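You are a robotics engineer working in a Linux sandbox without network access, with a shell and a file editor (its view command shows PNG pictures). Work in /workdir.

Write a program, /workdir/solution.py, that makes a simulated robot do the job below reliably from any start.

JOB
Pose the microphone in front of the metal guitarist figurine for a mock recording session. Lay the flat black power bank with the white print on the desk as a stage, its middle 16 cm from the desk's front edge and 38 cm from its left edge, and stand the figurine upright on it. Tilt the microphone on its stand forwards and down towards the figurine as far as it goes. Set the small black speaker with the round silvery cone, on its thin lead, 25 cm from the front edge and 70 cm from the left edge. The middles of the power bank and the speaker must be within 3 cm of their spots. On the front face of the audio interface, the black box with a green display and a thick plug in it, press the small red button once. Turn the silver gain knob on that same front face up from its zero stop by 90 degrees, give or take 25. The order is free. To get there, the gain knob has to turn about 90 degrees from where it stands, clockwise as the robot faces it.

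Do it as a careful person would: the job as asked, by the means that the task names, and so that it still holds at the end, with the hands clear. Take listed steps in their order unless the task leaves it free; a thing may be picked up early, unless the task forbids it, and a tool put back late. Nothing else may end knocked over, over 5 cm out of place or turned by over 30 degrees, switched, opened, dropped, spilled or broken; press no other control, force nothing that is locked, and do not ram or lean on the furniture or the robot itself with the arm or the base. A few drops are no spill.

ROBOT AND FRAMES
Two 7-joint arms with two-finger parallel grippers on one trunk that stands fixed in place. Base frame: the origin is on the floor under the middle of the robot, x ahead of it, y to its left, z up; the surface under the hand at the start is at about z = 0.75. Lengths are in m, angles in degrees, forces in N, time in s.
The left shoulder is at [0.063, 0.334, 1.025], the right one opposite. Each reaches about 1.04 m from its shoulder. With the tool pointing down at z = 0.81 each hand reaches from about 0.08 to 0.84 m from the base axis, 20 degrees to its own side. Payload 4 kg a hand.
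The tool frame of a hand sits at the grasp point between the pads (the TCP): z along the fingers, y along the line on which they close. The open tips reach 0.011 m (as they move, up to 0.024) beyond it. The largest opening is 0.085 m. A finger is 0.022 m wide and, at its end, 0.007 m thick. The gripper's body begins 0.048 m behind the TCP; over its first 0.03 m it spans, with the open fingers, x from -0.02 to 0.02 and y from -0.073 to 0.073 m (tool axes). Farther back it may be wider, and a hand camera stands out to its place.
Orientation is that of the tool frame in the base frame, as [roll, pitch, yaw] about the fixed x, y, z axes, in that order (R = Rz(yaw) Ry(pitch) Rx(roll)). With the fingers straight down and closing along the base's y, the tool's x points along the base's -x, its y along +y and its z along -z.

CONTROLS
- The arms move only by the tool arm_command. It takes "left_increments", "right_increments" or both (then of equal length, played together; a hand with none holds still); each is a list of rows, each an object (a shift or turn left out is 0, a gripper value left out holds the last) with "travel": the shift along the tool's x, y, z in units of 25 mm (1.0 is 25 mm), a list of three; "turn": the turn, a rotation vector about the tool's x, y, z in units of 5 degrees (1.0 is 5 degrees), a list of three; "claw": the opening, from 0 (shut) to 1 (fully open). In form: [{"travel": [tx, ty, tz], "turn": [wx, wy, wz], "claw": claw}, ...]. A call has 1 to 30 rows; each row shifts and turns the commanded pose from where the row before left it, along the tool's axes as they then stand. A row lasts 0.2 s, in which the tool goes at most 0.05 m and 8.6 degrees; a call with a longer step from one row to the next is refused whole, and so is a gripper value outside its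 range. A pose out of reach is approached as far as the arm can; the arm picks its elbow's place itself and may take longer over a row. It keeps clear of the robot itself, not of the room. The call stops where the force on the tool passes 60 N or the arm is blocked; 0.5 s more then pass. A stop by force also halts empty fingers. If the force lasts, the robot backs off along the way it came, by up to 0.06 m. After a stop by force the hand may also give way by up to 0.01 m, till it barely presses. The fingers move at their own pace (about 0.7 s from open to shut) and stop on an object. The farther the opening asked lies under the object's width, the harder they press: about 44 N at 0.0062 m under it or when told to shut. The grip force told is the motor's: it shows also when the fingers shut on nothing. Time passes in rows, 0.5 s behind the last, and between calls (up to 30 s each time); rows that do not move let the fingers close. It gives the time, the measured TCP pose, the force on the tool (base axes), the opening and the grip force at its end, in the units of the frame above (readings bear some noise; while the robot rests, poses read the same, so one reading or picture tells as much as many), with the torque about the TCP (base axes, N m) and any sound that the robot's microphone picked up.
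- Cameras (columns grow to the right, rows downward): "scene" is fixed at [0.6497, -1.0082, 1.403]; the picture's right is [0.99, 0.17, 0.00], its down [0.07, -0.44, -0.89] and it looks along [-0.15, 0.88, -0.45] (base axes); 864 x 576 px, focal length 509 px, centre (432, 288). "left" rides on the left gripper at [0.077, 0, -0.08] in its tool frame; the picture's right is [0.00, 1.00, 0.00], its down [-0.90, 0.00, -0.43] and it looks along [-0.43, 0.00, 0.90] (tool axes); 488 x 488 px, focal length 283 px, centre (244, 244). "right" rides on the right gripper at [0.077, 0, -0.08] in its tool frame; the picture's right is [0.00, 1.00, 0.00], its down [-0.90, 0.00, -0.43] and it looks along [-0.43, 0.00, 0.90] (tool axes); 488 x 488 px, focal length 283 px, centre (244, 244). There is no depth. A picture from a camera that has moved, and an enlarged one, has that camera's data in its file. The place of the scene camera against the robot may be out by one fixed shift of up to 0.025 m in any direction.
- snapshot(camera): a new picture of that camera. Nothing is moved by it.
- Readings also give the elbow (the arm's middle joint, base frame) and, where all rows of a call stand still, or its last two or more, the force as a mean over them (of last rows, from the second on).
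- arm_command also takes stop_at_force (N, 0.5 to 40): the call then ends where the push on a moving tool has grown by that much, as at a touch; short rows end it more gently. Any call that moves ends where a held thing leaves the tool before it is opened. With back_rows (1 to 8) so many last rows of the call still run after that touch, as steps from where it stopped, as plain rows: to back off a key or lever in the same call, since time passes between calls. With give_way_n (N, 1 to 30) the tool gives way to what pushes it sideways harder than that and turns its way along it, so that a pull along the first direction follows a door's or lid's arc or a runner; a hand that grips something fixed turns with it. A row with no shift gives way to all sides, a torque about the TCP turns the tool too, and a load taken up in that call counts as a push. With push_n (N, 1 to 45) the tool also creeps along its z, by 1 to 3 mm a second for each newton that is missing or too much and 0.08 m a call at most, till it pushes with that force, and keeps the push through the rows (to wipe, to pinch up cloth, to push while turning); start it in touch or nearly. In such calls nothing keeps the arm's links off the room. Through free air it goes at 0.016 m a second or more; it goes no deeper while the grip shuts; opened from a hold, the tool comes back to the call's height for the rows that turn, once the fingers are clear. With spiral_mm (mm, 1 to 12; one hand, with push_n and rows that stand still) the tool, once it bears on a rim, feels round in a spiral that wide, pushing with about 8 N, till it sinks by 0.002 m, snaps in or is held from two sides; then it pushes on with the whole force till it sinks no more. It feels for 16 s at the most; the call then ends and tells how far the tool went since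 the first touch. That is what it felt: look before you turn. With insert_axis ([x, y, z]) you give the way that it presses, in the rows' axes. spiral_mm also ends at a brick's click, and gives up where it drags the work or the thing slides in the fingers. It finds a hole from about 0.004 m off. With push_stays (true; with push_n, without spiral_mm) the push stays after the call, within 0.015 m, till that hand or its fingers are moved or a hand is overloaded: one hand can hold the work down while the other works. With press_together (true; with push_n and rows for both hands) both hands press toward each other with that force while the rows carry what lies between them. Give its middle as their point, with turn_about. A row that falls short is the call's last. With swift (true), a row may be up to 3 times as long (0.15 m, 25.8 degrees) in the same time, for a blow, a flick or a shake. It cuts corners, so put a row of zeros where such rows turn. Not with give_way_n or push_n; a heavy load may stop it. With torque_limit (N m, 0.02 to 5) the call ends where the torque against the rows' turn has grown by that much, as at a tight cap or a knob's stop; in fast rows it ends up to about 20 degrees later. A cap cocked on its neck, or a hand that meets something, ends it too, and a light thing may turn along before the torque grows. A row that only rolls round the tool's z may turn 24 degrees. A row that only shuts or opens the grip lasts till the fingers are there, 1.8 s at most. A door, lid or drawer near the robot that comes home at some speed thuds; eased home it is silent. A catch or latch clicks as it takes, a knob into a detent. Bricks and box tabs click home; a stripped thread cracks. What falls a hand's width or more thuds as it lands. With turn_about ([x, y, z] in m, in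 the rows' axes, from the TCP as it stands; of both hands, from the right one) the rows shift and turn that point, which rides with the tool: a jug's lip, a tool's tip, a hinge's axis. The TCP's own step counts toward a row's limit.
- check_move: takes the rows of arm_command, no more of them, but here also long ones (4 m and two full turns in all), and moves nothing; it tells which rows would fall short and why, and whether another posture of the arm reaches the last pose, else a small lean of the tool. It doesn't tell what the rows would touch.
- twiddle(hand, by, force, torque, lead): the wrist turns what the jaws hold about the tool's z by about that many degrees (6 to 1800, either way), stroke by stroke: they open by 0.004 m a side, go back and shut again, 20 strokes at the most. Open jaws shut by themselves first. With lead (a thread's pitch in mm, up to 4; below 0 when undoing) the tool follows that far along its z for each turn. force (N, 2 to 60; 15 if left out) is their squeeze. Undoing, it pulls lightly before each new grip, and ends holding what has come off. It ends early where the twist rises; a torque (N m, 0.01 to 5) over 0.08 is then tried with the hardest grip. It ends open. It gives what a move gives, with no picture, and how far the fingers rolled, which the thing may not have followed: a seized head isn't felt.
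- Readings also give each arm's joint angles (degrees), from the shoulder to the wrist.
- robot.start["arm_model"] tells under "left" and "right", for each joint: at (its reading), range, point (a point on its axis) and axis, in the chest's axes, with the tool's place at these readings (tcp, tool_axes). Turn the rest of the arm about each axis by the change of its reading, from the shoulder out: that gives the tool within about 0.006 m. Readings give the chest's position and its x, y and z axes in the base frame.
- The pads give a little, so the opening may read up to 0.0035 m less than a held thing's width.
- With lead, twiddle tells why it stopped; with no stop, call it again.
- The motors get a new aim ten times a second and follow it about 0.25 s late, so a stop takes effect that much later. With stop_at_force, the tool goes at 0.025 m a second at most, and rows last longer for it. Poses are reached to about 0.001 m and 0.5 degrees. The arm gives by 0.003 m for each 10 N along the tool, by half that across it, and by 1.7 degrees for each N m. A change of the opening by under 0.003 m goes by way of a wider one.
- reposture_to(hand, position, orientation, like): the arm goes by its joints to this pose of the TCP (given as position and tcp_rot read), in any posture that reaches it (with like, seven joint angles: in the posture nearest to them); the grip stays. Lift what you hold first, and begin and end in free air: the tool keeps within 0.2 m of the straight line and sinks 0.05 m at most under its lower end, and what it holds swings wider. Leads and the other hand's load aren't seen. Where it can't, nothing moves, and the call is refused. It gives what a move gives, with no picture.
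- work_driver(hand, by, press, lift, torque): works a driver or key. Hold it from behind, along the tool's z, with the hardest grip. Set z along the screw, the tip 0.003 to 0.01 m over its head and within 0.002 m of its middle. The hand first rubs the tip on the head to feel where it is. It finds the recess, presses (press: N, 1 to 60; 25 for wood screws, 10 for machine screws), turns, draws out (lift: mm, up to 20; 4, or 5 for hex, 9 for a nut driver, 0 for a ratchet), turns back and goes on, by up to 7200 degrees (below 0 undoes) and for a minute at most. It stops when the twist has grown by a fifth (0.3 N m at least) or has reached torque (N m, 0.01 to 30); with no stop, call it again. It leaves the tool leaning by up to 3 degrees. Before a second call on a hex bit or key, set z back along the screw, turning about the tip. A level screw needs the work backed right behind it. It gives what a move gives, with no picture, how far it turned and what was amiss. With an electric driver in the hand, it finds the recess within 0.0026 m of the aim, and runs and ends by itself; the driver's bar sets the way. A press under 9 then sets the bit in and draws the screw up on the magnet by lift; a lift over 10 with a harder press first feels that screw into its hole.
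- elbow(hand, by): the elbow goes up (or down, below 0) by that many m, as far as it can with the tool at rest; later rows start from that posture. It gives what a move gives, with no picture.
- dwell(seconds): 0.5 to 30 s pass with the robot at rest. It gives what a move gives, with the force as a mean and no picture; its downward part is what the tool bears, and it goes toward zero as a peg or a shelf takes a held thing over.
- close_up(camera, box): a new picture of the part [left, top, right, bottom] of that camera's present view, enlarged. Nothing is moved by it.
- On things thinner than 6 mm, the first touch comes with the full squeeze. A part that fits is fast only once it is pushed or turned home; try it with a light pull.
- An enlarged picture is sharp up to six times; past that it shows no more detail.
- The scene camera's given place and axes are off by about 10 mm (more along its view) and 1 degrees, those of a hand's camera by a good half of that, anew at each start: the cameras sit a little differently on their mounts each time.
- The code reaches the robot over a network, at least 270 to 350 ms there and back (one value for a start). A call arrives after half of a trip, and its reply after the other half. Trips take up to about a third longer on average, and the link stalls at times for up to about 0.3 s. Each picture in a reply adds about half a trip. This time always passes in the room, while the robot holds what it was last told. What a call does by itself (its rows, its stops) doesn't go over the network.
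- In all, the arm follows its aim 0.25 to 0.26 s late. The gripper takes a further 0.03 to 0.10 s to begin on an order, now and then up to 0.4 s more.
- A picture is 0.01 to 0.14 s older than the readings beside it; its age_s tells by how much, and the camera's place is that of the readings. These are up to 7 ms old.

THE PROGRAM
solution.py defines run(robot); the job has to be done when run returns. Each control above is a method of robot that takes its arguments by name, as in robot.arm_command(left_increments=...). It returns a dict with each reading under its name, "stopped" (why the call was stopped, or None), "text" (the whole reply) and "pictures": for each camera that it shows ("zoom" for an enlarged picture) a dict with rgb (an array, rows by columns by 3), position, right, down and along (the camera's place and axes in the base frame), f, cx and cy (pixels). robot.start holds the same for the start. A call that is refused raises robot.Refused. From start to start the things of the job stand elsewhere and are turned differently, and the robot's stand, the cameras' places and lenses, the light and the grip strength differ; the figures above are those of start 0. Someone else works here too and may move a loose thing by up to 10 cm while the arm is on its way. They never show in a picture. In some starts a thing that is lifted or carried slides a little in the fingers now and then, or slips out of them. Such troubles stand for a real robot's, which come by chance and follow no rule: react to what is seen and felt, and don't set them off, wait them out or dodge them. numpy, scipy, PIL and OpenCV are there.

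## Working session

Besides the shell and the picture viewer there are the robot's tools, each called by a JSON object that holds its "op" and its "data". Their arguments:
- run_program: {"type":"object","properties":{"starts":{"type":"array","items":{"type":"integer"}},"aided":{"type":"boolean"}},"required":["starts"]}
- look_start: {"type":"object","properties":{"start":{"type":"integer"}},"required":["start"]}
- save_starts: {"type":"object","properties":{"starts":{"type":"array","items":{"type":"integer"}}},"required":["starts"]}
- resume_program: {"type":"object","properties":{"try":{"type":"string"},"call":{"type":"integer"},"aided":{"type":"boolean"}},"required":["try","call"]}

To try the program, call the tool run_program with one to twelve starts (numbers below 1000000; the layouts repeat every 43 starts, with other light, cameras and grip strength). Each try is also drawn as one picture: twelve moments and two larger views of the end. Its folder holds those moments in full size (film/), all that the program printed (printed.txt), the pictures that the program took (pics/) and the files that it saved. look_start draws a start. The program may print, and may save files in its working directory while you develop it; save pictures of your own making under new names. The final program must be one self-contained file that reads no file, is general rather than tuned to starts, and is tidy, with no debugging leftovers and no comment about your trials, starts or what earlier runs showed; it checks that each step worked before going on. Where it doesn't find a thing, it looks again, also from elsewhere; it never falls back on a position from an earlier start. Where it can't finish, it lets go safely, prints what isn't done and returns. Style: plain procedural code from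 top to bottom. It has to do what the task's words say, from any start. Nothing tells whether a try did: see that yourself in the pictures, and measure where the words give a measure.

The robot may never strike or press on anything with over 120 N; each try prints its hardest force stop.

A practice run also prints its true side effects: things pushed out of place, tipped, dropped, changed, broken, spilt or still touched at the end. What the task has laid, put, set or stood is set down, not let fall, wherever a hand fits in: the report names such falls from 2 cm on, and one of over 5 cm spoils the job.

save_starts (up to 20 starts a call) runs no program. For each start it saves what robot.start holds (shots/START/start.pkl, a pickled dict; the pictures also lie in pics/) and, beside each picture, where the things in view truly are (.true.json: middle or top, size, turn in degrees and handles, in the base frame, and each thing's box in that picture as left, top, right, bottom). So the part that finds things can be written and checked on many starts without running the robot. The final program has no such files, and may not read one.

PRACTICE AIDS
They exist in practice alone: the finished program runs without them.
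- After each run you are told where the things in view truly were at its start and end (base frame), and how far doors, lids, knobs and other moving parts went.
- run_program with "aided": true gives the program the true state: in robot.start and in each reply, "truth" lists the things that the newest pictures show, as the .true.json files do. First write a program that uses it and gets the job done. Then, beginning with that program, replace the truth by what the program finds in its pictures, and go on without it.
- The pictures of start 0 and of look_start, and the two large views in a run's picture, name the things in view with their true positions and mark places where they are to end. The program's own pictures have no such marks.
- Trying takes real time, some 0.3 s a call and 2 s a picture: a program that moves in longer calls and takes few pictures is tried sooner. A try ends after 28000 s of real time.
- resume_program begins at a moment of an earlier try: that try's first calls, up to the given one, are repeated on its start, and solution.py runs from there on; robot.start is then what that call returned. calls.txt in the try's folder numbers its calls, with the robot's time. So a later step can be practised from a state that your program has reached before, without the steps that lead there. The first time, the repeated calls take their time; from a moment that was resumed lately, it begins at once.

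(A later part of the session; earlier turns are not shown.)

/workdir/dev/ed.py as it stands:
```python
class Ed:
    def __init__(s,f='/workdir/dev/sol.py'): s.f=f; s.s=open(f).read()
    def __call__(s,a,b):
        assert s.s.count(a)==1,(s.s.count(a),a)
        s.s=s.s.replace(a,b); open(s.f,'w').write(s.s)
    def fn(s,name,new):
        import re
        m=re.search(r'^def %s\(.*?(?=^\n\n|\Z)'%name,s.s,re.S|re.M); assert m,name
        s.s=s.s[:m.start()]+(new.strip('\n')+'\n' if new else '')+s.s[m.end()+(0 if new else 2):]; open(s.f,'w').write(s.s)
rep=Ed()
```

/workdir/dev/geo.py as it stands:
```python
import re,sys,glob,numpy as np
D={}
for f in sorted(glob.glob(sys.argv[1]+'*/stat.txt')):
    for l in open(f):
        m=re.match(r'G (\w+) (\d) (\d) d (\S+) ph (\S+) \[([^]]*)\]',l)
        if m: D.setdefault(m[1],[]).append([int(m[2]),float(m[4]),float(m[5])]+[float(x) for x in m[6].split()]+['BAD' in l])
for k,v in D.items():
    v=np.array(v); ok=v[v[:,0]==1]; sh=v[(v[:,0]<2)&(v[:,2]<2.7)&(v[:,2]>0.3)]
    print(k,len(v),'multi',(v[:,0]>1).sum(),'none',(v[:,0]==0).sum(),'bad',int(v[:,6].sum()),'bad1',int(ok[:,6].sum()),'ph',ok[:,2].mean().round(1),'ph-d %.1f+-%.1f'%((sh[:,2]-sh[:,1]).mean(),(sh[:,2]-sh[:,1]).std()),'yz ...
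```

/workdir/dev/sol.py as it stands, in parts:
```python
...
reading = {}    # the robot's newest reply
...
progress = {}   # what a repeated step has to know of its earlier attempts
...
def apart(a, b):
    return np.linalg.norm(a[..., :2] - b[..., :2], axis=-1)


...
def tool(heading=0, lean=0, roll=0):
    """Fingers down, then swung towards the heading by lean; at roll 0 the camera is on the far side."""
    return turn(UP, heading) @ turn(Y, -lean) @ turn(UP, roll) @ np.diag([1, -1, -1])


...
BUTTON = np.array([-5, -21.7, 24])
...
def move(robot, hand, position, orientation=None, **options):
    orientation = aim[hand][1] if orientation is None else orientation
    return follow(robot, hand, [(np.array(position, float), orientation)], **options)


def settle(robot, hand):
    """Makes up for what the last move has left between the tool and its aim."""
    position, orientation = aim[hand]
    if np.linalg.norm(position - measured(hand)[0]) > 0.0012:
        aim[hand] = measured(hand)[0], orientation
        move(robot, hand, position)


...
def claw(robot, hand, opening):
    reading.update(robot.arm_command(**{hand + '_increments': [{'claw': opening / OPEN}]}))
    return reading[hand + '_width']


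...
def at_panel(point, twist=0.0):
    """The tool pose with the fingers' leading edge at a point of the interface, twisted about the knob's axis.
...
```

{"op": "run_program", "data": {"starts": [43,44,47,49,50,56], "aided": true}}

```text
start 43: the program ran to its end; ended at 440 s after 298 calls; force stops 0; side effects: none; picture: runs/026_start43/film.png
truly, at the start (base frame, m): power bank middle [0.405, -0.089, 0.76], turned -90.0 degrees; desk front strip top [0.405, -0.35, 0.75], turned -90.0 degrees; guitarist figurine middle [0.363, -0.19, 0.839], turned 5.0 degrees; microphone middle [0.806, 0.145, 1.135], turned to -20.0 degrees (shut -25.0, open 25.0); gain knob middle [0.891, -0.153, 0.774], turned to 0.0 degrees (shut 0.0, open 270.0); small speaker middle [0.639, -0.478, 0.758], turned -139.0 degrees
truly, at the end (base frame, m): power bank middle [0.405, -0.089, 0.76], turned -90.0 degrees; desk front strip top [0.405, -0.35, 0.75], turned -90.0 degrees; guitarist figurine middle [0.363, -0.19, 0.839], turned 5.0 degrees; microphone middle [0.806, 0.145, 1.135], turned to -20.0 degrees (shut -25.0, open 25.0); phantom power button middle [0.902, -0.174, 0.774], slid to -0.0 (shut 0.0, open 0.003); gain knob middle [0.894, -0.154, 0.774], turned to 0.3 degrees (shut 0.0, open 270.0); small speaker middle [0.639, -0.478, 0.758], turned -139.0 degrees; coiled thin wire middle [0.881, -0.223, 0.752]; microphone plug middle [0.87, -0.113, 0.774], turned -80.0 degrees; tangled thin wire middle [0.883, -0.237, 0.754]; barrel plug middle [0.797, -0.178, 0.754], turned -80.0 degrees; thin wire middle [0.865, -0.248, 0.752]; tangled thin wire middle [0.922, -0.235, 0.755]; adapter cord middle [0.825, -0.247, 0.76]; audio interface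 middle [0.956, -0.139, 0.773], turned -80.0 degrees; volume knob middle [0.946, -0.119, 0.802], turned to 0.0 degrees (shut 0.0, open 270.0)
truly, parts that move: microphone turns from -25 (shut) to 25 (open) degrees: -20 at the start, -20 to -20 on the way, -20 at the end; gain knob turns from 0 (shut) to 270 (open) degrees: 0 at the start, 0 to 0.5 on the way, 0.3 at the end; head thumb screw turns from 0 (shut) to 180 (open) degrees: 0 at the start, 0 to 0 on the way, 0 at the end; microphone pole slides from 0 (shut) to 60 (open) mm: -0 at the start, -0 to -0 on the way, -0 at the end; mute button slides from 0 (shut) to 3 (open) mm: -0 at the start, -0 to -0 on the way, -0 at the end; left alt key slides from 0 (shut) to 4 (open) mm: -0 at the start, -0 to -0 on the way, -0 at the end; system key slides from 0 (shut) to 4 (open) mm: -0 at the start, -0 to -0 on the way, -0 at the end; left control key slides from 0 (shut) to 4 (open) mm: -0 at the start, -0 to -0 on the way, -0 at the end

start 44: the program ran to its end; ended at 435 s after 302 calls; force stops 0; side effects: none; picture: runs/026_start44/film.png
truly, at the start (base frame, m): power bank middle [0.411, -0.012, 0.76], turned -90.0 degrees; desk front strip top [0.405, -0.3, 0.75], turned -90.0 degrees; guitarist figurine middle [0.452, -0.163, 0.839], turned -147.0 degrees; microphone middle [0.806, 0.195, 1.135], turned to -20.0 degrees (shut -25.0, open 25.0); gain knob middle [0.891, -0.103, 0.774], turned to 0.0 degrees (shut 0.0, open 270.0); small speaker middle [0.622, -0.339, 0.758], turned 106.0 degrees
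truly, at the end (base frame, m): power bank middle [0.411, -0.012, 0.76], turned -90.0 degrees; desk front strip top [0.405, -0.3, 0.75], turned -90.0 degrees; guitarist figurine middle [0.452, -0.163, 0.839], turned -147.0 degrees; microphone middle [0.806, 0.195, 1.135], turned to -20.0 degrees (shut -25.0, open 25.0); phantom power button middle [0.909, -0.124, 0.774], slid to -0.0 (shut 0.0, open 0.003); gain knob middle [0.9, -0.104, 0.774], turned to 1.7 degrees (shut 0.0, open 270.0); small speaker middle [0.622, -0.339, 0.758], turned 106.0 degrees; coiled thin wire middle [0.881, -0.173, 0.752]; microphone plug middle [0.875, -0.064, 0.774], turned -78.0 degrees; tangled thin wire middle [0.883, -0.187, 0.754]; barrel plug middle [0.797, -0.128, 0.754], turned -80.0 degrees; thin wire middle [0.865, -0.198, 0.752]; tangled thin wire middle [0.922, -0.185, 0.755]; adapter cord middle [0.825, -0.197, 0.76]; audio interface middle [0.962, -0.088, 0.773], turned -78.0 degrees; volume knob middle [0.951, -0.068, 0.802], turned to 0.0 degrees (shut 0.0, open 270.0)
truly, parts that move: microphone turns from -25 (shut) to 25 (open) degrees: -20 at the start, -20 to -20 on the way, -20 at the end; gain knob turns from 0 (shut) to 270 (open) degrees: 0 at the start, 0 to 1.7 on the way, 1.7 at the end; head thumb screw turns from 0 (shut) to 180 (open) degrees: 0 at the start, 0 to 0 on the way, 0 at the end; microphone pole slides from 0 (shut) to 60 (open) mm: -0 at the start, -0 to -0 on the way, -0 at the end; mute button slides from 0 (shut) to 3 (open) mm: -0 at the start, -0 to -0 on the way, -0 at the end; space key slides from 0 (shut) to 4 (open) mm: -0 at the start, -0 to -0 on the way, -0 at the end; left alt key slides from 0 (shut) to 4 (open) mm: -0 at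 the start, -0 to -0 on the way, -0 at the end; system key slides from 0 (shut) to 4 (open) mm: -0 at the start, -0 to -0 on the way, -0 at the end

start 47: the program ran to its end; ended at 437 s after 300 calls; force stops 0; side effects: none; picture: runs/026_start47/film.png
truly, at the start (base frame, m): power bank middle [0.434, 0.112, 0.76], turned -90.0 degrees; desk front strip top [0.455, -0.25, 0.75], turned -90.0 degrees; guitarist figurine middle [0.391, -0.044, 0.839], turned -63.0 degrees; microphone middle [0.856, 0.245, 1.135], turned to -20.0 degrees (shut -25.0, open 25.0); gain knob middle [0.941, -0.053, 0.774], turned to 0.0 degrees (shut 0.0, open 270.0); small speaker middle [0.655, -0.202, 0.758], turned 100.0 degrees
truly, at the end (base frame, m): power bank middle [0.434, 0.112, 0.76], turned -90.0 degrees; desk front strip top [0.455, -0.25, 0.75], turned -90.0 degrees; guitarist figurine middle [0.391, -0.044, 0.839], turned -63.0 degrees; microphone middle [0.856, 0.245, 1.135], turned to -20.0 degrees (shut -25.0, open 25.0); phantom power button middle [0.985, -0.071, 0.774], slid to -0.0 (shut 0.0, open 0.003); gain knob middle [0.977, -0.05, 0.774], turned to 0.3 degrees (shut 0.0, open 270.0); small speaker middle [0.655, -0.202, 0.758], turned 100.0 degrees; coiled thin wire middle [0.931, -0.123, 0.752]; tangled thin wire middle [0.933, -0.136, 0.754]; microphone plug middle [0.953, -0.01, 0.774], turned -80.0 degrees; tangled thin wire middle [0.973, -0.134, 0.755]; thin wire middle [0.915, -0.148, 0.752]; barrel plug middle [0.847, -0.078, 0.754], turned -80.0 degrees; adapter cord middle [0.875, -0.147, 0.76]; thin wire middle [1.014, -0.14, 0.751]; audio interface middle [1.039, -0.036, 0.773], turned -80.0 degrees
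truly, parts that move: microphone turns from -25 (shut) to 25 (open) degrees: -20 at the start, -20 to -20 on the way, -20 at the end; gain knob turns from 0 (shut) to 270 (open) degrees: 0 at the start, 0 to 2.4 on the way, 0.3 at the end; head thumb screw turns from 0 (shut) to 180 (open) degrees: 0 at the start, 0 to 0 on the way, 0 at the end; mute button slides from 0 (shut) to 3 (open) mm: -0 at the start, -0 to -0 on the way, -0 at the end; microphone pole slides from 0 (shut) to 60 (open) mm: -0 at the start, -0 to -0 on the way, -0 at the end; space key slides from 0 (shut) to 4 (open) mm: -0 at the start, -0 to -0 on the way, -0 at the end; left control key slides from 0 (shut) to 4 (open) mm: -0 at the start, -0 to -0 on the way, -0 at the end; left shift key slides from 0 (shut) to 4 (open) mm: -0 at the start, -0 to -0 on the way, -0 at the end

start 49: the program ran to its end; ended at 418 s after 299 calls; force stops 0; side effects: none; picture: runs/026_start49/film.png
truly, at the start (base frame, m): power bank middle [0.403, -0.016, 0.76], turned -90.0 degrees; desk front strip top [0.405, -0.3, 0.75], turned -90.0 degrees; guitarist figurine middle [0.43, -0.147, 0.839], turned -124.0 degrees; microphone middle [0.806, 0.195, 1.135], turned to -20.0 degrees (shut -25.0, open 25.0); phantom power button middle [0.899, -0.124, 0.774], slid to -0.0 (shut 0.0, open 0.003); gain knob middle [0.891, -0.103, 0.774], turned to 0.0 degrees (shut 0.0, open 270.0); small speaker middle [0.68, -0.197, 0.758], turned 145.0 degrees
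truly, at the end (base frame, m): power bank middle [0.403, -0.016, 0.76], turned -90.0 degrees; desk front strip top [0.405, -0.3, 0.75], turned -90.0 degrees; guitarist figurine middle [0.43, -0.147, 0.839], turned -124.0 degrees; microphone middle [0.806, 0.195, 1.135], turned to -20.0 degrees (shut -25.0, open 25.0); phantom power button middle [0.905, -0.125, 0.774], slid to -0.0 (shut 0.0, open 0.003); gain knob middle [0.896, -0.104, 0.774], turned to 0.2 degrees (shut 0.0, open 270.0); small speaker middle [0.68, -0.197, 0.758], turned 145.0 degrees; coiled thin wire middle [0.881, -0.173, 0.752]; tangled thin wire middle [0.883, -0.187, 0.754]; thin wire middle [0.865, -0.198, 0.752]; microphone plug middle [0.872, -0.064, 0.774], turned -79.0 degrees; tangled thin wire middle [0.922, -0.185, 0.755]; barrel plug middle [0.797, -0.128, 0.754], turned -80.0 degrees; adapter cord middle [0.825, -0.197, 0.76]; audio interface middle [0.958, -0.089, 0.773], turned -79.0 degrees; volume knob middle [0.948, -0.069, 0.802], turned to 0.0 degrees (shut 0.0, open 270.0)
truly, parts that move: microphone turns from -25 (shut) to 25 (open) degrees: -20 at the start, -20 to -20 on the way, -20 at the end; phantom power button slides from 0 (shut) to 3 (open) mm: -0 at the start, -0 to 3 on the way, -0 at the end; gain knob turns from 0 (shut) to 270 (open) degrees: 0 at the start, 0 to 0.2 on the way, 0.2 at the end; head thumb screw turns from 0 (shut) to 180 (open) degrees: 0 at the start, 0 to 0 on the way, 0 at the end; microphone pole slides from 0 (shut) to 60 (open) mm: -0 at the start, -0 to -0 on the way, -0 at the end; mute button slides from 0 (shut) to 3 (open) mm: -0 at the start, -0 to -0 on the way, -0 at the end; system key slides from 0 (shut) to 4 (open)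 mm: -0 at the start, -0 to -0 on the way, -0 at the end; left control key slides from 0 (shut) to 4 (open) mm: -0 at the start, -0 to -0 on the way, -0 at the end

start 50: the program ran to its end; ended at 429 s after 288 calls; force stops 0; side effects: none; picture: runs/026_start50/film.png
truly, at the start (base frame, m): power bank middle [0.413, 0.176, 0.76], turned -90.0 degrees; desk front strip top [0.355, -0.25, 0.75], turned -90.0 degrees; guitarist figurine middle [0.366, -0.09, 0.839], turned -112.0 degrees; microphone middle [0.756, 0.245, 1.135], turned to -20.0 degrees (shut -25.0, open 25.0); gain knob middle [0.841, -0.053, 0.774], turned to 0.0 degrees (shut 0.0, open 270.0); small speaker middle [0.573, -0.274, 0.758], turned -73.0 degrees
truly, at the end (base frame, m): power bank middle [0.413, 0.176, 0.76], turned -90.0 degrees; desk front strip top [0.355, -0.25, 0.75], turned -90.0 degrees; guitarist figurine middle [0.366, -0.09, 0.839], turned -112.0 degrees; microphone middle [0.756, 0.245, 1.135], turned to -20.0 degrees (shut -25.0, open 25.0); phantom power button middle [0.852, -0.074, 0.774], slid to -0.0 (shut 0.0, open 0.003); gain knob middle [0.844, -0.053, 0.774], turned to 0.0 degrees (shut 0.0, open 270.0); small speaker middle [0.573, -0.274, 0.758], turned -73.0 degrees; coiled thin wire middle [0.831, -0.123, 0.752]; microphone plug middle [0.82, -0.013, 0.774], turned -80.0 degrees; tangled thin wire middle [0.833, -0.137, 0.754]; barrel plug middle [0.747, -0.078, 0.754], turned -80.0 degrees; thin wire middle [0.815, -0.148, 0.752]; adapter cord middle [0.775, -0.147, 0.76]; tangled thin wire middle [0.872, -0.135, 0.755]; audio interface middle [0.906, -0.039, 0.773], turned -80.0 degrees; volume knob middle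 [0.896, -0.019, 0.802], turned to 0.0 degrees (shut 0.0, open 270.0)
truly, parts that move: microphone turns from -25 (shut) to 25 (open) degrees: -20 at the start, -20 to -20 on the way, -20 at the end; gain knob turns from 0 (shut) to 270 (open) degrees: 0 at the start, 0 to 0 on the way, 0 at the end; head thumb screw turns from 0 (shut) to 180 (open) degrees: 0 at the start, 0 to 0 on the way, 0 at the end; microphone pole slides from 0 (shut) to 60 (open) mm: -0 at the start, -0 to -0 on the way, -0 at the end; mute button slides from 0 (shut) to 3 (open) mm: -0 at the start, -0 to -0 on the way, -0 at the end; space key slides from 0 (shut) to 4 (open) mm: -0 at the start, -0 to -0 on the way, -0 at the end; phantom power button slides from 0 (shut) to 3 (open) mm: -0 at the start, -0 to 3 on the way, -0 at the end; right alt key slides from 0 (shut) to 4 (open) mm: -0 at the start, -0 to -0 on the way, -0 at the end

start 56: the program ran to its end; ended at 439 s after 299 calls; force stops 0; side effects: none; picture: runs/026_start56/film.png
truly, at the start (base frame, m): power bank middle [0.4, 0.149, 0.76], turned -90.0 degrees; desk front strip top [0.405, -0.25, 0.75], turned -90.0 degrees; guitarist figurine middle [0.396, 0.041, 0.839], turned -48.0 degrees; microphone middle [0.806, 0.245, 1.135], turned to -20.0 degrees (shut -25.0, open 25.0); gain knob middle [0.891, -0.053, 0.774], turned to 0.0 degrees (shut 0.0, open 270.0); small speaker middle [0.57, -0.339, 0.758], turned 7.0 degrees
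truly, at the end (base frame, m): power bank middle [0.4, 0.149, 0.76], turned -90.0 degrees; desk front strip top [0.405, -0.25, 0.75], turned -90.0 degrees; guitarist figurine middle [0.396, 0.041, 0.839], turned -48.0 degrees; microphone middle [0.806, 0.245, 1.135], turned to -20.0 degrees (shut -25.0, open 25.0); phantom power button middle [0.936, -0.072, 0.774], slid to -0.0 (shut 0.0, open 0.003); gain knob middle [0.927, -0.052, 0.774], turned to 1.1 degrees (shut 0.0, open 270.0); small speaker middle [0.57, -0.339, 0.758], turned 7.0 degrees; coiled thin wire middle [0.882, -0.123, 0.752]; tangled thin wire middle [0.923, -0.135, 0.755]; tangled thin wire middle [0.883, -0.137, 0.754]; microphone plug middle [0.901, -0.013, 0.774], turned -76.0 degrees; thin wire middle [0.865, -0.148, 0.752]; thin wire middle [0.964, -0.14, 0.751]; audio interface middle [0.988, -0.034, 0.773], turned -76.0 degrees; adapter cord middle [0.825, -0.147, 0.76]; volume knob middle [0.977, -0.015, 0.802], turned to 0.0 degrees (shut 0.0, open 270.0)
truly, parts that move: microphone turns from -25 (shut) to 25 (open) degrees: -20 at the start, -20 to -20 on the way, -20 at the end; gain knob turns from 0 (shut) to 270 (open) degrees: 0 at the start, 0 to 1.7 on the way, 1.1 at the end; head thumb screw turns from 0 (shut) to 180 (open) degrees: 0 at the start, 0 to 0 on the way, 0 at the end; microphone pole slides from 0 (shut) to 60 (open) mm: -0 at the start, -0 to -0 on the way, -0 at the end; mute button slides from 0 (shut) to 3 (open) mm: -0 at the start, -0 to -0 on the way, -0 at the end; space key slides from 0 (shut) to 4 (open) mm: -0 at the start, -0 to -0 on the way, -0 at the end; right alt key slides from 0 (shut) to 4 (open) mm: -0 at the start, -0 to -0 on the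 way, -0 at the end; left control key slides from 0 (shut) to 4 (open) mm: -0 at the start, -0 to -0 on the way, -0 at the end
```

```bash
cd /workdir/runs; python3 ../dev/geo.py 026; grep -E "^G [a-z0-9]* [2-9] |BAD" 026*/stat.txt | cut -c10-12,21-150 | sort -k2 | head -20
```

```text
rimp 72 multi 0 none 0 bad 0 bad1 0 ph 2.8 ph-d -0.3+-0.4 yz [-0.2  1.3] [0.5 0.8]
cornp 72 multi 0 none 0 bad 0 bad1 0 ph 2.7 ph-d -1.0+-0.4 yz [-1.1  0.1] [0.4 0.7]
cornm 72 multi 0 none 1 bad 0 bad1 0 ph 2.6 ph-d -1.2+-0.4 yz [0.5 0.2] [0.7 0.6]
rimm 72 multi 3 none 2 bad 8 bad1 6 ph 2.6 ph-d -1.2+-1.2 yz [0.6 1.5] [0.6 1.2]
43/:G rimm 1 0 d 2.2 ph 2.1 [2.1 1.8 3.4] [-2.9, 1.7, 3.3] [0. 1. 0. 0.] BAD False
56/:G rimm 1 0 d 3.0 ph 1.1 [1.7 2.7 1.7] [-1.8, 0.4, 2.7] [ 3.   1.   0.  -2.3] BAD False
47/:G rimm 1 0 d 3.0 ph 1.9 [1.8 1.4 1.9] [-5.4, -1.1, 1.3] [1. 0. 0. 0.] BAD False
47/:G rimm 1 0 d 5.4 ph 1.5 [6.3 0.8 5.8] [-8.3, -1.3, 5.8] [3. 0. 0. 0.] BAD True
47/:G rimm 1 0 d 6.2 ph 0.9 [7.2 0.8 4.1] [-0.7, 2.0, 2.6] [ 7.   2.   0.  -0.6] BAD True
47/:G rimm 1 0 d 6.4 ph 2.8 [5.8 0.5 4.6] [-6.2, -0.9, 4.8] [2.  1.  0.  0.6] BAD True
56/:G rimm 2 0 d 4.7 ph 2.2 [5.2 0.5 4. ] [-2.5, -1.6, 2.7] [2.  0.  0.  0.7] BAD False
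47/:G rimm 2 0 d 5.4 ph 0.6 [5.  3.3 0.6] [-1.0, 1.7, 1.4] [ 7.  1.  0. -4.] BAD True
56/:G rimm 3 0 d 4.9 ph 2.1 [4.5 2.3 2.2] [-2.5, 0.5, 2.2] [ 4.   2.   0.  -2.4] OK True
```

```bash
cd /workdir/dev; cat > e8.py <<'EOF'
from ed import rep
rep("def at_panel(point, twist=0.0):","def at_panel(point, twist=0.0, slant=0.0):")
rep("orientation = tool(pose[3], np.interp(apart(knob","orientation = tool(pose[3] + slant, np.interp(apart(knob")
rep("BUTTON = np.array([-5, -21.7, 24])","BUTTON = np.array([-5, -21.7, 24.5])")
rep.fn('push_button','''
def push_button(robot):
    """Pushes in one stroke and at a slant: under a halting or a square push the button chatters."""
    far, near, pressed = [at_panel(BUTTON + depth * X, slant=12) for depth in (-15, -4, progress.setdefault('depth', 2.4))]
    claw(robot, 'right', 0)
    for pose, step in ((far, 0.015), (near, 0.004)):
        move(robot, 'right', *pose, step=step)
        settle(robot, 'right')
    move(robot, 'right', *pressed, step=0.004)
    if 'click' not in reading['text']:
        progress['depth'] += 1
    move(robot, 'right', *far)
    robot.dwell(seconds=3)      # the light is slow to come on
''')
EOF
python3 e8.py; cd ../runs; grep -h "^G rimp" 026*/stat.txt | awk '{print $6}' | sort -n | tail -3 | tr '\n' ' '; grep "not where it was" */printed.txt; S='s/ q \[[^]]*\] e \[[^]]*\]//; s/ mi-[^ ]* / /; s/ph-0.0 //; s/ga0.0 //; s/ F \[[^]]*\]//'; sed -n '24,32p' 016_start10/log.txt | sed -e "$S" | cut -c1-170; awk '$1>=76 && $1<=82' 022_start17/log.txt | sed -e "$S" | cut -c1-170; grep -A8 "carry/pick r \[0.7" 022_start6/log.txt | sed -e "$S" | cut -c1-120 | tail -14
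```

```text
3.5 3.6 3.6 009_start1/printed.txt:Trouble in arrange things: the figurine is not where it was
009_start1/printed.txt:Trouble in arrange things: the figurine is not where it was
009_start5/printed.txt:Trouble in arrange things: the figurine is not where it was
009_start5/printed.txt:Trouble in arrange things: the figurine is not where it was
009_start5/printed.txt:Trouble in arrange things: the figurine is not where it was
009_start5/printed.txt:Trouble in arrange things: the figurine is not where it was
009_start5/printed.txt:Trouble in arrange things: the figurine is not where it was
009_start5/printed.txt:Not done: arrange things: the figurine is not where it was
015_start0/printed.txt:Trouble in turn gain up: the interface is not where it was
015_start6/printed.txt:Trouble in turn gain up: the interface is not where it was
015_start6/printed.txt:Trouble in turn gain up: the interface is not where it was
015_start6/printed.txt:Trouble in turn gain up: the interface is not where it was
015_start6/printed.txt:Trouble in press button: the interface is not where it was
015_start6/printed.txt:Trouble in press button: the interface is not where it was
015_start6/printed.txt:Trouble in press button: the interface is not where it was
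015_start6/printed.txt:Trouble in press button: the interface is not where it was
015_start6/printed.txt:Not done: press button: the interface is not where it was
016_start10/printed.txt:Trouble in arrange things: the power bank is not where it was
016_start2/printed.txt:Trouble in arrange things: the power bank is not where it was
016_start4/printed.txt:Trouble in arrange things: the power bank is not where it was
022_start17/printed.txt:Trouble in arrange things: the power bank is not where it was
21 50 carry/pick l [0.4234, 0.0895, 1.0018] w 0.0852   
22 52 carry/pick l [0.4238, 0.0902, 1.0007] w 0.0852   
23 PIC 023_pick-check_place.pkl
   FIND power bank 1 ([0.4191, 0.0893, 0.75, -179.5041], [0.75]) 0.3s
24 56 carry/pick l [0.4176, 0.0902, 0.8067] w 0.0852 p[0.427,0.177,0.76]-90/0 g[0.425,-0.132,0.839]127/0 s[0.625,-0.417,0.758]58/0  
25 PIC 025_pick-check_place.pkl
   FIND power bank 1 None 0.3s
26 58 carry/claw l [0.4177, 0.0903, 0.8068] w 0.0852   
27 59 go_home/rise l [0.4189, 0.0903, 0.8715] w 0.0852   
76 161 carry/pick l [0.394, 0.0707, 0.9983] w 0.0852   
77 PIC 077_pick-check_place.pkl
78 164 carry/pick l [0.3906, 0.0687, 0.8074] w 0.0852 p[0.333,-0.003,0.76]-135/0 g[0.396,-0.174,0.839]116/0 s[0.585,-0.272,0.758]-109/0  
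79 PIC 079_pick-check_place.pkl
80 166 carry/claw l [0.3906, 0.0687, 0.8076] w 0.0852   
81 168 go_home/rise l [0.3904, 0.068, 0.8727] w 0.0852   
82 170 go_home/rise l [0.3894, 0.0669, 1.0014] w 0.0852   
321 720 carry/pick r [0.7166, -0.2947, 1.0023] w 0.0847   
322 723 carry/pick r [0.7378, -0.294, 1.0011] w 0.0847   
323 PIC 323_pick-check_place.pkl
   FIND figurine 1 None 0.4s
324 726 carry/claw r [0.738, -0.2943, 1.002] w 0.0701   
325 727 carry/go_home r [0.738, -0.2943, 1.002] w 0.0701   
326 728 go_home/go_to_lookout r [0.7389, -0.3013, 1.0058] w 0.0701   
327 731 lookout_views/go_to_lookout l [0.4399, 0.0811, 1.1212] w 0.0854   
328 PIC 328_survey-lookout_views.pkl
329 735 lookout_views/go_to_lookout l [0.4793, 0.3188, 1.1169] w 0.0854   
```

```bash
cd /workdir && wc dev/sol.py && sed -n 1,450p dev/sol.py
```

```text
  867  4865 39513 dev/sol.py
"""Sets the desk up for a mock recording session.

Things are found by fitting their outlines to the edges in the hand cameras' pictures.
A pose is [x, y, z, yaw] in the base frame, in metres and degrees; outlines are given in millimetres.
"""
import itertools

import cv2
import numpy as np
from scipy.optimize import least_squares
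from scipy.spatial.transform import Rotation

X, Y, UP = np.eye(3)
DESK_Z = 0.75
STAGE_SPOT = (0.16, 0.38)       # from the desk's front edge, from its left edge
SPEAKER_SPOT = (0.25, 0.70)
TOLERANCE = 0.016
GAIN_TURN = 90
RAISED, LOWERED = 20, 65        # the microphone's tilt from the upright at its two stops

OPEN = 0.085
CLEAR_Z = 1.0                   # from here up, the fingers pass over the figurine
REACH = 0.655                   # from the shoulder, at that height with the fingers down
SHOULDER = {'left': np.array([0.063, 0.334]), 'right': np.array([0.063, -0.334])}
CAMERA = np.array([0.077, 0, -0.08])
FINGER_EDGE = np.array([0.0095, 0, 0.023])      # the tip's edge that leads when the tool leans forwards
GRIPPER_IN_PICTURE = np.array([[0, 355], [100, 280], [170, 280], [170, 370], [135, 420], [353, 420], [318, 370],
                               [318, 280], [388, 280], [488, 355], [488, 488], [0, 488]])
FAINT = 0.04                    # edges of less contrast than this count less
CLUTTER = 0.45                  # ground with a greater share of edges is not bare desk
LOOKOUT_Z = 1.12
LOOKOUTS = {'left': [(0.44, 0.08, 0), (0.48, 0.32, 0)],         # x, y, lean; a hand waits at its last one
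            'right': [(0.44, -0.12, 0), (0.56, -0.40, 15)]}

reading = {}    # the robot's newest reply
aim = {}        # hand: commanded position and orientation
mount = {}      # hand: its camera's place from the TCP (camera axes) and the correction of its axes
places = {}     # name: pose, as last seen
progress = {}   # what a repeated step has to know of its earlier attempts


class Trouble(Exception):
    """A step did not work out."""


# ---------------------------------------------------------------- geometry

def turn(axis, degrees):
    return Rotation.from_rotvec(np.multiply.outer(degrees, axis), degrees=True).as_matrix()


def wrap(degrees, period=360):
    return (degrees + period / 2) % period - period / 2


def apart(a, b):
    return np.linalg.norm(a[..., :2] - b[..., :2], axis=-1)


def world(pose, millimetres):
    """Points on a thing, in the base frame."""
    return pose[:3] + np.asarray(millimetres) / 1000 @ turn(UP, pose[3]).T


def on_desk(from_front, from_left, height=0.0):
    return world(places['desk'], np.array([from_front, -from_left, height]) * 1000)


def tool(heading=0, lean=0, roll=0):
    """Fingers down, then swung towards the heading by lean; at roll 0 the camera is on the far side."""
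    return turn(UP, heading) @ turn(Y, -lean) @ turn(UP, roll) @ np.diag([1, -1, -1])


# ---------------------------------------------------------------- outlines
# A row holds a point, the way the edge runs there, and the radius by which the edge stands off the point.

def line(start, end, count, radius=0.0):
    way = np.subtract(end, start)
    points = start + np.outer((np.arange(count) + 0.5) / count, way)
    return np.c_[points, np.tile(way, (count, 1)), np.full(count, radius)] / 1000


def rod(start, end, count, radius):
    return np.vstack([line(start, end, count, radius), line(end, start, count, radius)])


def ring(centre, axis, count, radius):
    spokes = radius * turn(axis, np.arange(count) * 360 / count) @ Y
    return np.c_[centre + spokes, np.cross(axis, spokes), np.zeros(count)] / 1000


def ball(centre, count, radius):
    slopes = np.degrees(np.arcsin(np.linspace(-0.98, 0.98, count)))
    ways = radius * turn(UP, np.arange(count) * 137.5) @ turn(Y, slopes) @ X
    return np.c_[np.tile(centre, (count, 1)), ways, np.full(count, radius)] / 1000


def rectangle(centre, length, width, count, radius=0.0):
    x, y = length / 2 - radius, width / 2 - radius
    corners = np.add(centre, [(x, y, 0), (-x, y, 0), (-x, -y, 0), (x, -y, 0)])
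    return np.vstack([line(corners[i - 1], corners[i], count, radius) for i in range(4)])


def open_finger(side):
    pad, seam, back = side * 42.5, side * 43.7, side * 49.1
    return np.vstack([line((11, seam, -25), (11, seam, 7), 8), line((11, back, -25), (11, back, 7), 8),
                      line((-11, pad, -25), (-11, pad, 7), 8), line((-7, pad, 11), (7, pad, 11), 8),
                      line((11, seam, -26.2), (11, back, -26.2), 4), line((9.7, pad, 10), (9.7, back, 10), 4)])


def microphone_head(tilt):
    """The middle of the head, with the line from the swivel to it tilted forwards from the upright."""
    return 308 * UP + turn(Y, -tilt) @ (123 * UP)


HEAD_RADIUS = 23.8
KNOB = np.array([-6, 0, 24.5])          # on the interface: x into its front face, y to the left
BUTTON = np.array([-5, -21.7, 24.5])
OUTLINES = {
    'fingers': [open_finger(1), open_finger(-1)],
    'power bank': [rectangle((0, 0, 9), 99.5, 66, 12, 10)],
    'speaker': [np.vstack([rectangle((0, 0, 15), 29, 30.5, 6), rectangle((0, 0, 1), 29, 30.5, 6)]),
                ring((0, -1.9, 15.8), UP, 36, 9)],
    'figurine': [rectangle((-2.8, 0, 2), 66.3, 46, 10), ring((0, 0, 170.5), UP, 32, 13.8),
                 np.vstack([rod((55, -12.8, 137.5), (0, -12.5, 86.6), 10, 2.5),
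                            ball((45.4, -5.6, 120), 8, 5), ball((11.4, 1.6, 84.5), 8, 7.6)])],
    'interface': [np.vstack([line((3.7, -48, 47), (3.7, 55, 47), 10), line((1.1, -48, 44.2), (1.1, 55, 44.2), 10),
                             line((111.6, -48, 46), (111.6, 55, 46), 8), line((1, -48, 4.6), (1, 25, 4.6), 6)]),
                  np.vstack([line((5, -49.6, 40), (100, -49.6, 40), 10, 8), line((100, 57.1, 36.8), (5, 57.1, 36.8), 10, 9),
                             line((-1, -56.8, 12), (-1, -56.8, 36), 5), line((-1, 63.2, 12), (-1, 63.2, 36), 5)]),
                  np.vstack([ring((49, 23.9, 58), UP, 16, 11.5), ring((-12.1, 0, 24.9), X, 12, 7.6),
                             rod((-2, 0, 24.5), (-11, 0, 24.5), 4, 7.4), ring((-4.1, -21.6, 24.6), X, 8, 3.8)])],
    'microphone': [ball(microphone_head(RAISED), 50, HEAD_RADIUS),
                   np.vstack([rod((0, 0, 168), (0, 0, 248), 15, 6.1), rod((0, 0, 50), (0, 0, 148), 10, 13)])],
}
LEAST_AGREEMENT = {'fingers': (0.3, 0.3), 'power bank': (0.35,), 'speaker': (0.08, 0.65), 'figurine': (0.1, 0.2, 0.08),
                   'interface': (0.4, 0.3, 0.2), 'microphone': (0.35, 0.25)}
BANK_THICKNESS = 0.02
LIFT = 0.016                    # things are carried this low, so that a fall does them no harm
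# The TCP's height over a thing's foot to grip it and to look at it, its width, the openings to pass round it and to
# grip it, and how far it is carried in a row. The figurine is taken by the brim of its hat.
GRASPS = {'power bank': dict(height=0.021, view=0.25, width=0.066, opening=OPEN, grip=0.054, pace=0.018),
          'figurine': dict(height=0.181, view=0.25, width=0.0275, opening=0.07, grip=0.0225, pace=0.01),
          'speaker': dict(height=0.027, view=0.14, width=0.031, opening=0.052, grip=0.019, pace=0.018)}


# ---------------------------------------------------------------- pictures

def measured(hand):
    rotation = Rotation.from_euler('xyz', reading[hand + '_tcp_rot'], degrees=True)
    return np.array(reading[hand + '_position']), rotation.as_matrix()


def edge_field(rgb, free, blur):
    """Each pixel's edge direction as a doubled angle, whatever the contrast, and whether the pixel counts."""
    image = cv2.GaussianBlur(np.sqrt(rgb.astype(np.float32) / 255 + 0.03), (0, 0), blur)
    gy, gx = np.gradient(image, axis=(0, 1))
    xx, yy, xy = (gx * gx).sum(2), (gy * gy).sum(2), (gx * gy).sum(2)
    power = xx + yy + 1e-9
    norm = np.sqrt(power * (cv2.dilate(power, np.ones((3, 3))) + (FAINT / blur) ** 2))
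    return np.dstack([(xx - yy) / norm, 2 * xy / norm, np.ones_like(xx)]) * free[..., None]


def with_edges(view, free):
    return dict(view, free=free, soft=edge_field(view['rgb'], free, 1.8), sharp=edge_field(view['rgb'], free, 0.8))


def make_view(hand, picture, enlarged=False):
    free = np.ones(picture['rgb'].shape[:2], np.uint8)
    if not enlarged:
        cv2.fillPoly(free, [GRIPPER_IN_PICTURE], 0)
    axes = Rotation.from_matrix(np.c_[picture['right'], picture['down'], picture['along']]).as_matrix()
    tcp, orientation = measured(hand)
    return with_edges(dict(hand=hand, rgb=picture['rgb'], tcp=tcp, tool=orientation, given_axes=axes,
                           f=float(picture['f']), centre=np.float32([picture['cx'], picture['cy']]) - 0.5), free)


def mounted(view):
    """The view with its camera's calibrated place and axes."""
    offset, correction = mount[view['hand']]
    axes = view['given_axes'] @ correction
    return dict(view, axes=axes, eye=view['tcp'] + axes @ offset)


def snap(robot, hand):
    reading.update(robot.snapshot(camera=hand))
    aim[hand] = measured(hand)
    return make_view(hand, reading['pictures'][hand])


def look(robot, hand):
    return mounted(snap(robot, hand))


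def enlarge(robot, view, point, half):
    u, v = np.clip(pixels(view, point), half, len(view['rgb']) - half).astype(int).tolist()
    reading.update(robot.close_up(camera=view['hand'], box=[u - half, v - half, u + half, v + half]))
    return mounted(make_view(view['hand'], reading['pictures']['zoom'], enlarged=True))


def pixels(view, points):
    local = (points - view['eye']) @ view['axes']
    return local[..., :2] / np.maximum(local[..., 2:], 1e-3) * view['f'] + view['centre']


def colours(view, points):
    """The colours at a list of points; NaN where they are not in the picture."""
    image = np.where(view['free'][..., None], np.float32(view['rgb']), np.nan)
    at = np.float32(pixels(view, points))[None]
    return cv2.remap(image, at, None, cv2.INTER_LINEAR, borderValue=[np.nan] * 3)[0]


# ---------------------------------------------------------------- fitting outlines

def evidence(views, outline, poses, field):
    """For each pose, the outline's fit to the edges summed over the pictures, and in how many of them it lies."""
    poses, outline = np.atleast_2d(poses), np.float32(outline)
    spins = np.float32(turn(UP, poses[:, 3]))
    total = seen = 0
    for view in views:
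        into = np.float32(view['axes'].T) @ spins
        origins = np.float32((poses[:, :3] - view['eye']) @ view['axes'])
        x, y, z = (into @ outline[:, :3].T + origins[..., None]).swapaxes(0, 1)
        u, v, w = (into @ outline[:, 3:6].T).swapaxes(0, 1)
        a, b, c = y * w - z * v, z * u - x * w, x * v - y * u       # square to the edge and to the line of sight
        across = a * a + b * b + 1e-18
        out = outline[:, 6] / np.sqrt(across + c * c)
        scale = view['f'] / np.maximum(z + out * c, 1e-3)
        edges = cv2.remap(view[field], (x + out * a) * scale + view['centre'][0],
                          (y + out * b) * scale + view['centre'][1], cv2.INTER_LINEAR)
        total = total + ((edges[..., 0] * (a * a - b * b) + edges[..., 1] * 2 * a * b) / across).mean(1)
        seen = seen + edges[..., 2].mean(1)
    return total, np.maximum(seen, 0.8)


def agreement(views, outline, poses, field='sharp'):
    """For each pose, how well the outline lies on the pictures' edges: 1 at best, about 0 by chance."""
    return np.divide(*evidence(views, outline, poses, field))


def certainty(views, outline, poses, field='sharp'):
    """The agreement, counting for more where several pictures share it."""
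    total, seen = evidence(views, outline, poses, field)
    return total / np.sqrt(seen)


def stands_free(views, poses):
    """For each pose, whether the desk round it is mostly bare."""
    around = poses[:, None, :3] + ring((0, 0, 0), UP, 24, 75)[:, :3]
    edges = np.hstack([cv2.remap(view['soft'], np.float32(pixels(view, around)), None, cv2.INTER_LINEAR) for view in views])
    return np.hypot(edges[..., 0], edges[..., 1]).sum(1) < CLUTTER * edges[..., 2].sum(1)


def refine(views, outline, pose, spread):
    random = np.random.default_rng(0)
    for shrink in 0.7 ** np.arange(8):
        poses = np.vstack([pose, pose + random.normal(size=(300, 4)) * spread * shrink])
        pose = poses[agreement(views, outline, poses).argmax()]
    return pose


def grid(middle, reach, step):
    """Poses that reach so far to each side of a middle pose, one row for each place."""
    ticks = [np.arange(-(r // s), r // s + 1) * s if r else [0] for r, s in zip(reach, step)]
    return middle + np.stack(np.meshgrid(*ticks), -1).reshape(-1, len(ticks[3]), 4)


def candidates(views, outline, poses, step, count):
    """The best fitting of the poses that are not neighbours, each refined."""
    poses, sparse = poses.reshape(-1, 4), outline[::max(1, len(outline) // 40)]
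    scores = np.hstack([[]] + [certainty(views, sparse, poses[i:i + 2000], 'soft') for i in range(0, len(poses), 2000)])
    found = []
    while len(found) < count and np.isfinite(scores).any():
        best = poses[scores.argmax()]
        found.append(refine(views, outline, best, 0.6 * np.array(step)))
        scores[(abs(poses - best) <= 2.5 * np.array(step)).all(1)] = -np.inf
    return found


def brightness(view, pose, outline, percentile=50):
    greys = colours(view, world(pose, outline[:, :3] * 1000)).mean(1)
    return np.nanpercentile(greys, percentile) if np.isfinite(greys).mean() > 0.5 else np.nan


def looks_right(view, name, pose):
    """Whether the colours suit the thing."""
    if name == 'power bank':
        top, around = rectangle((0, 0, 20), 84, 54, 8), rectangle((0, 0, 0), 140, 106, 8)
        return brightness(view, pose, top, 30) < 0.7 * brightness(view, pose, around, 30)
    if name == 'speaker':
        cone, case = ring((0, -1.9, 16), UP, 8, 4), ring((0, -1.9, 16), UP, 16, 12)
        return brightness(view, pose, cone) > 1.8 * brightness(view, pose, case)
    if name == 'interface':
        display = list(itertools.product([0], range(-13, 9), range(33, 42)))
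        red, green, _ = colours(view, world(pose, display)).T
        return np.mean(green > 1.2 * red + 2) > 0.07
    return True


def best_pose(views, name, poses, step):
    """The thing's pose, searched for among those of a grid, or None. Each part of its outline has to show."""
    parts = OUTLINES[name]
    poses = [pose for pose in candidates(views, np.vstack(parts), poses, step, 16)
             if all(agreement(views, part, pose)[0] > least for part, least in zip(parts, LEAST_AGREEMENT[name]))
             and any(looks_right(view, name, pose) for view in views)]
    return max(poses, key=lambda pose: sum(certainty(views, part, pose)[0] for part in parts), default=None)


def find(views, name, middle, reach, step):
    return best_pose(views, name, grid(middle, reach, step), step)


# ---------------------------------------------------------------- moving

def follow(robot, hand, poses, step=0.04, **options):
    """Moves the tool through the poses. Returns whether a touch that was asked for ended the move."""
    rows = []
    position, orientation = aim[hand]
    for target, facing in poses:
        swing = Rotation.from_matrix(orientation.T @ facing).as_rotvec(degrees=True)
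        count = int(max(np.linalg.norm(target - position) / step, np.linalg.norm(swing) / 8)) + 1
        for _ in range(count):
            travel = orientation.T @ (target - position) / count
            rows.append({'travel': (travel / 0.025).tolist(), 'turn': (swing / count / 5).tolist()})
            orientation = orientation @ Rotation.from_rotvec(swing / count, degrees=True).as_matrix()
        position = target
    for i in range(0, len(rows), 30):
        reading.update(robot.arm_command(**{hand + '_increments': rows[i:i + 30]}, **options))
        if reading['stopped']:
            aim[hand] = measured(hand)
            if 'stop_at_force' in options and 'force' in reading['stopped']:
                return True
            raise Trouble(reading['stopped'])
    if np.linalg.norm(measured(hand)[0] - position) > 0.02 + 0.001 * force(hand):
        aim[hand] = measured(hand)
        raise Trouble(f'the {hand} hand fell short')
    aim[hand] = position, orientation
    return False


def move(robot, hand, position, orientation=None, **options):
    orientation = aim[hand][1] if orientation is None else orientation
    return follow(robot, hand, [(np.array(position, float), orientation)], **options)


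def settle(robot, hand):
    """Makes up for what the last move has left between the tool and its aim."""
    position, orientation = aim[hand]
    if np.linalg.norm(position - measured(hand)[0]) > 0.0012:
        aim[hand] = measured(hand)[0], orientation
        move(robot, hand, position)


def force(hand):
    return np.linalg.norm(reading[hand + '_contact_force'])


def claw(robot, hand, opening):
    reading.update(robot.arm_command(**{hand + '_increments': [{'claw': opening / OPEN}]}))
    return reading[hand + '_width']


def above(hand, point):
    """The nearest place over a point that the hand reaches at the clear height."""
    way = point[:2] - SHOULDER[hand]
    return np.r_[SHOULDER[hand] + way * min(1, REACH / np.linalg.norm(way)), CLEAR_Z]


def rise(robot, hand):
    position = aim[hand][0]
    if position[2] < CLEAR_Z - 0.005:
        move(robot, hand, position + min(0.065, CLEAR_Z - position[2]) * UP, step=0.02)
        move(robot, hand, above(hand, position))


def go_to_lookout(robot, hand, index=-1, ahead=0):
    x, y, lean = LOOKOUTS[hand][index]
    rise(robot, hand)
    move(robot, hand, (x + 0.05 * ahead, y - 0.05 * ahead, LOOKOUT_Z), tool(0, lean + 14 * ahead))


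def go_home(robot, hand):
    """Takes the hand up and back to where it waits, open and with the elbow high."""
    rise(robot, hand)
    move(robot, hand, aim[hand][0], tool(bearing(hand, aim[hand][0])))
    go_to_lookout(robot, hand)
    reading.update(robot.elbow(hand=hand, by=0.1))
    claw(robot, hand, OPEN)


# ---------------------------------------------------------------- cameras and desk

def camera_offset(views):
    """The camera's place from the TCP in its own axes, from where the open fingers show."""
    in_tool = [with_edges(dict(view, eye=CAMERA, axes=view['tool'].T @ view['given_axes']), np.ones_like(view['free']))
               for view in views]
    shift = find(in_tool, 'fingers', np.zeros(4), (0.027, 0.027, 0.03, 0), (0.0015, 0.0015, 0.0015, 0))
    if shift is None:
        raise Trouble('a hand camera does not show the fingers')
    return np.mean([(CAMERA - shift[:3]) @ view['axes'] for view in in_tool], axis=0)


def calibrate(views):
    """Finds how each hand camera sits: the lines of sight to a detail in two pictures have to meet."""
    offsets = {hand: camera_offset([view for view in views if view['hand'] == hand]) for hand in SHOULDER}
    sift = cv2.SIFT_create(contrastThreshold=0.02, enable_precise_upscale=True)
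    rays, details, pairs = [], [], []
    for view in views:
        points, described = sift.detectAndCompute(view['rgb'], cv2.erode(view['free'], np.ones((25, 25))))
        rays.append(np.c_[(cv2.KeyPoint_convert(points) - view['centre']) / view['f'], np.ones(len(points))])
        details.append(described)
    for i, j in itertools.combinations(range(len(views)), 2):
        matches = [a for a, b in cv2.BFMatcher().knnMatch(details[i], details[j], k=2) if a.distance < 0.7 * b.distance]
        if len(matches) > 5 and apart(views[i]['tcp'], views[j]['tcp']) > 0.05:
            pairs.append((i, j, rays[i][[m.queryIdx for m in matches]], rays[j][[m.trainIdx for m in matches]]))

    def misses(tilts):
        for hand, tilt in zip(SHOULDER, tilts.reshape(2, 3)):
            mount[hand] = offsets[hand], Rotation.from_rotvec(tilt).as_matrix()
        placed, gaps = [mounted(view) for view in views], [30 * tilts]
        for i, j, first, second in pairs:
            normals = np.cross(placed[j]['eye'] - placed[i]['eye'], first @ placed[i]['axes'].T)
            gaps.append(placed[j]['f'] * (normals @ placed[j]['axes'] * second).sum(1) / np.linalg.norm(normals, axis=1))
        return np.concatenate(gaps)

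    tilts = np.zeros(6)
    for tolerance in (3, 0.6):
        tilts = least_squares(misses, tilts, loss='cauchy', f_scale=tolerance, x_scale=0.01).x
    misses(tilts)


def first_edge(views, pieces, start, way):
    """Shifts a line from the start pose along a way until all its pieces lie on an edge."""
    poses = start + np.outer(np.arange(0, 0.65, 0.001), np.r_[turn(UP, start[3]) @ way, 0])
    scores = np.array([agreement(views, piece, poses) for piece in pieces])
    whole = np.flatnonzero((scores.min(0) > 0.15) & (scores.mean(0) > 0.28))
    if not len(whole):
        raise Trouble("an edge of the desk is not in sight")
    return poses[whole[0] + scores.mean(0)[whole[0]:whole[0] + 6].argmax()]


def desk_corner(views):
    """The pose of the desk's front left corner."""
    front = line((0, -400, 0), (0, 400, 0), 60)
    step = (0.002, 0, 0, 0.5)
    lines = candidates(views, front, grid((0.25, 0, DESK_Z, 0), (0.2, 0, 0, 12), step), step, 8)
    lines = [pose for pose in lines if agreement(views, front, pose)[0] > 0.35]
    if not lines:
        raise Trouble("the desk's front edge is not in sight")
    pose = max(lines, key=lambda pose: pose[0])
```

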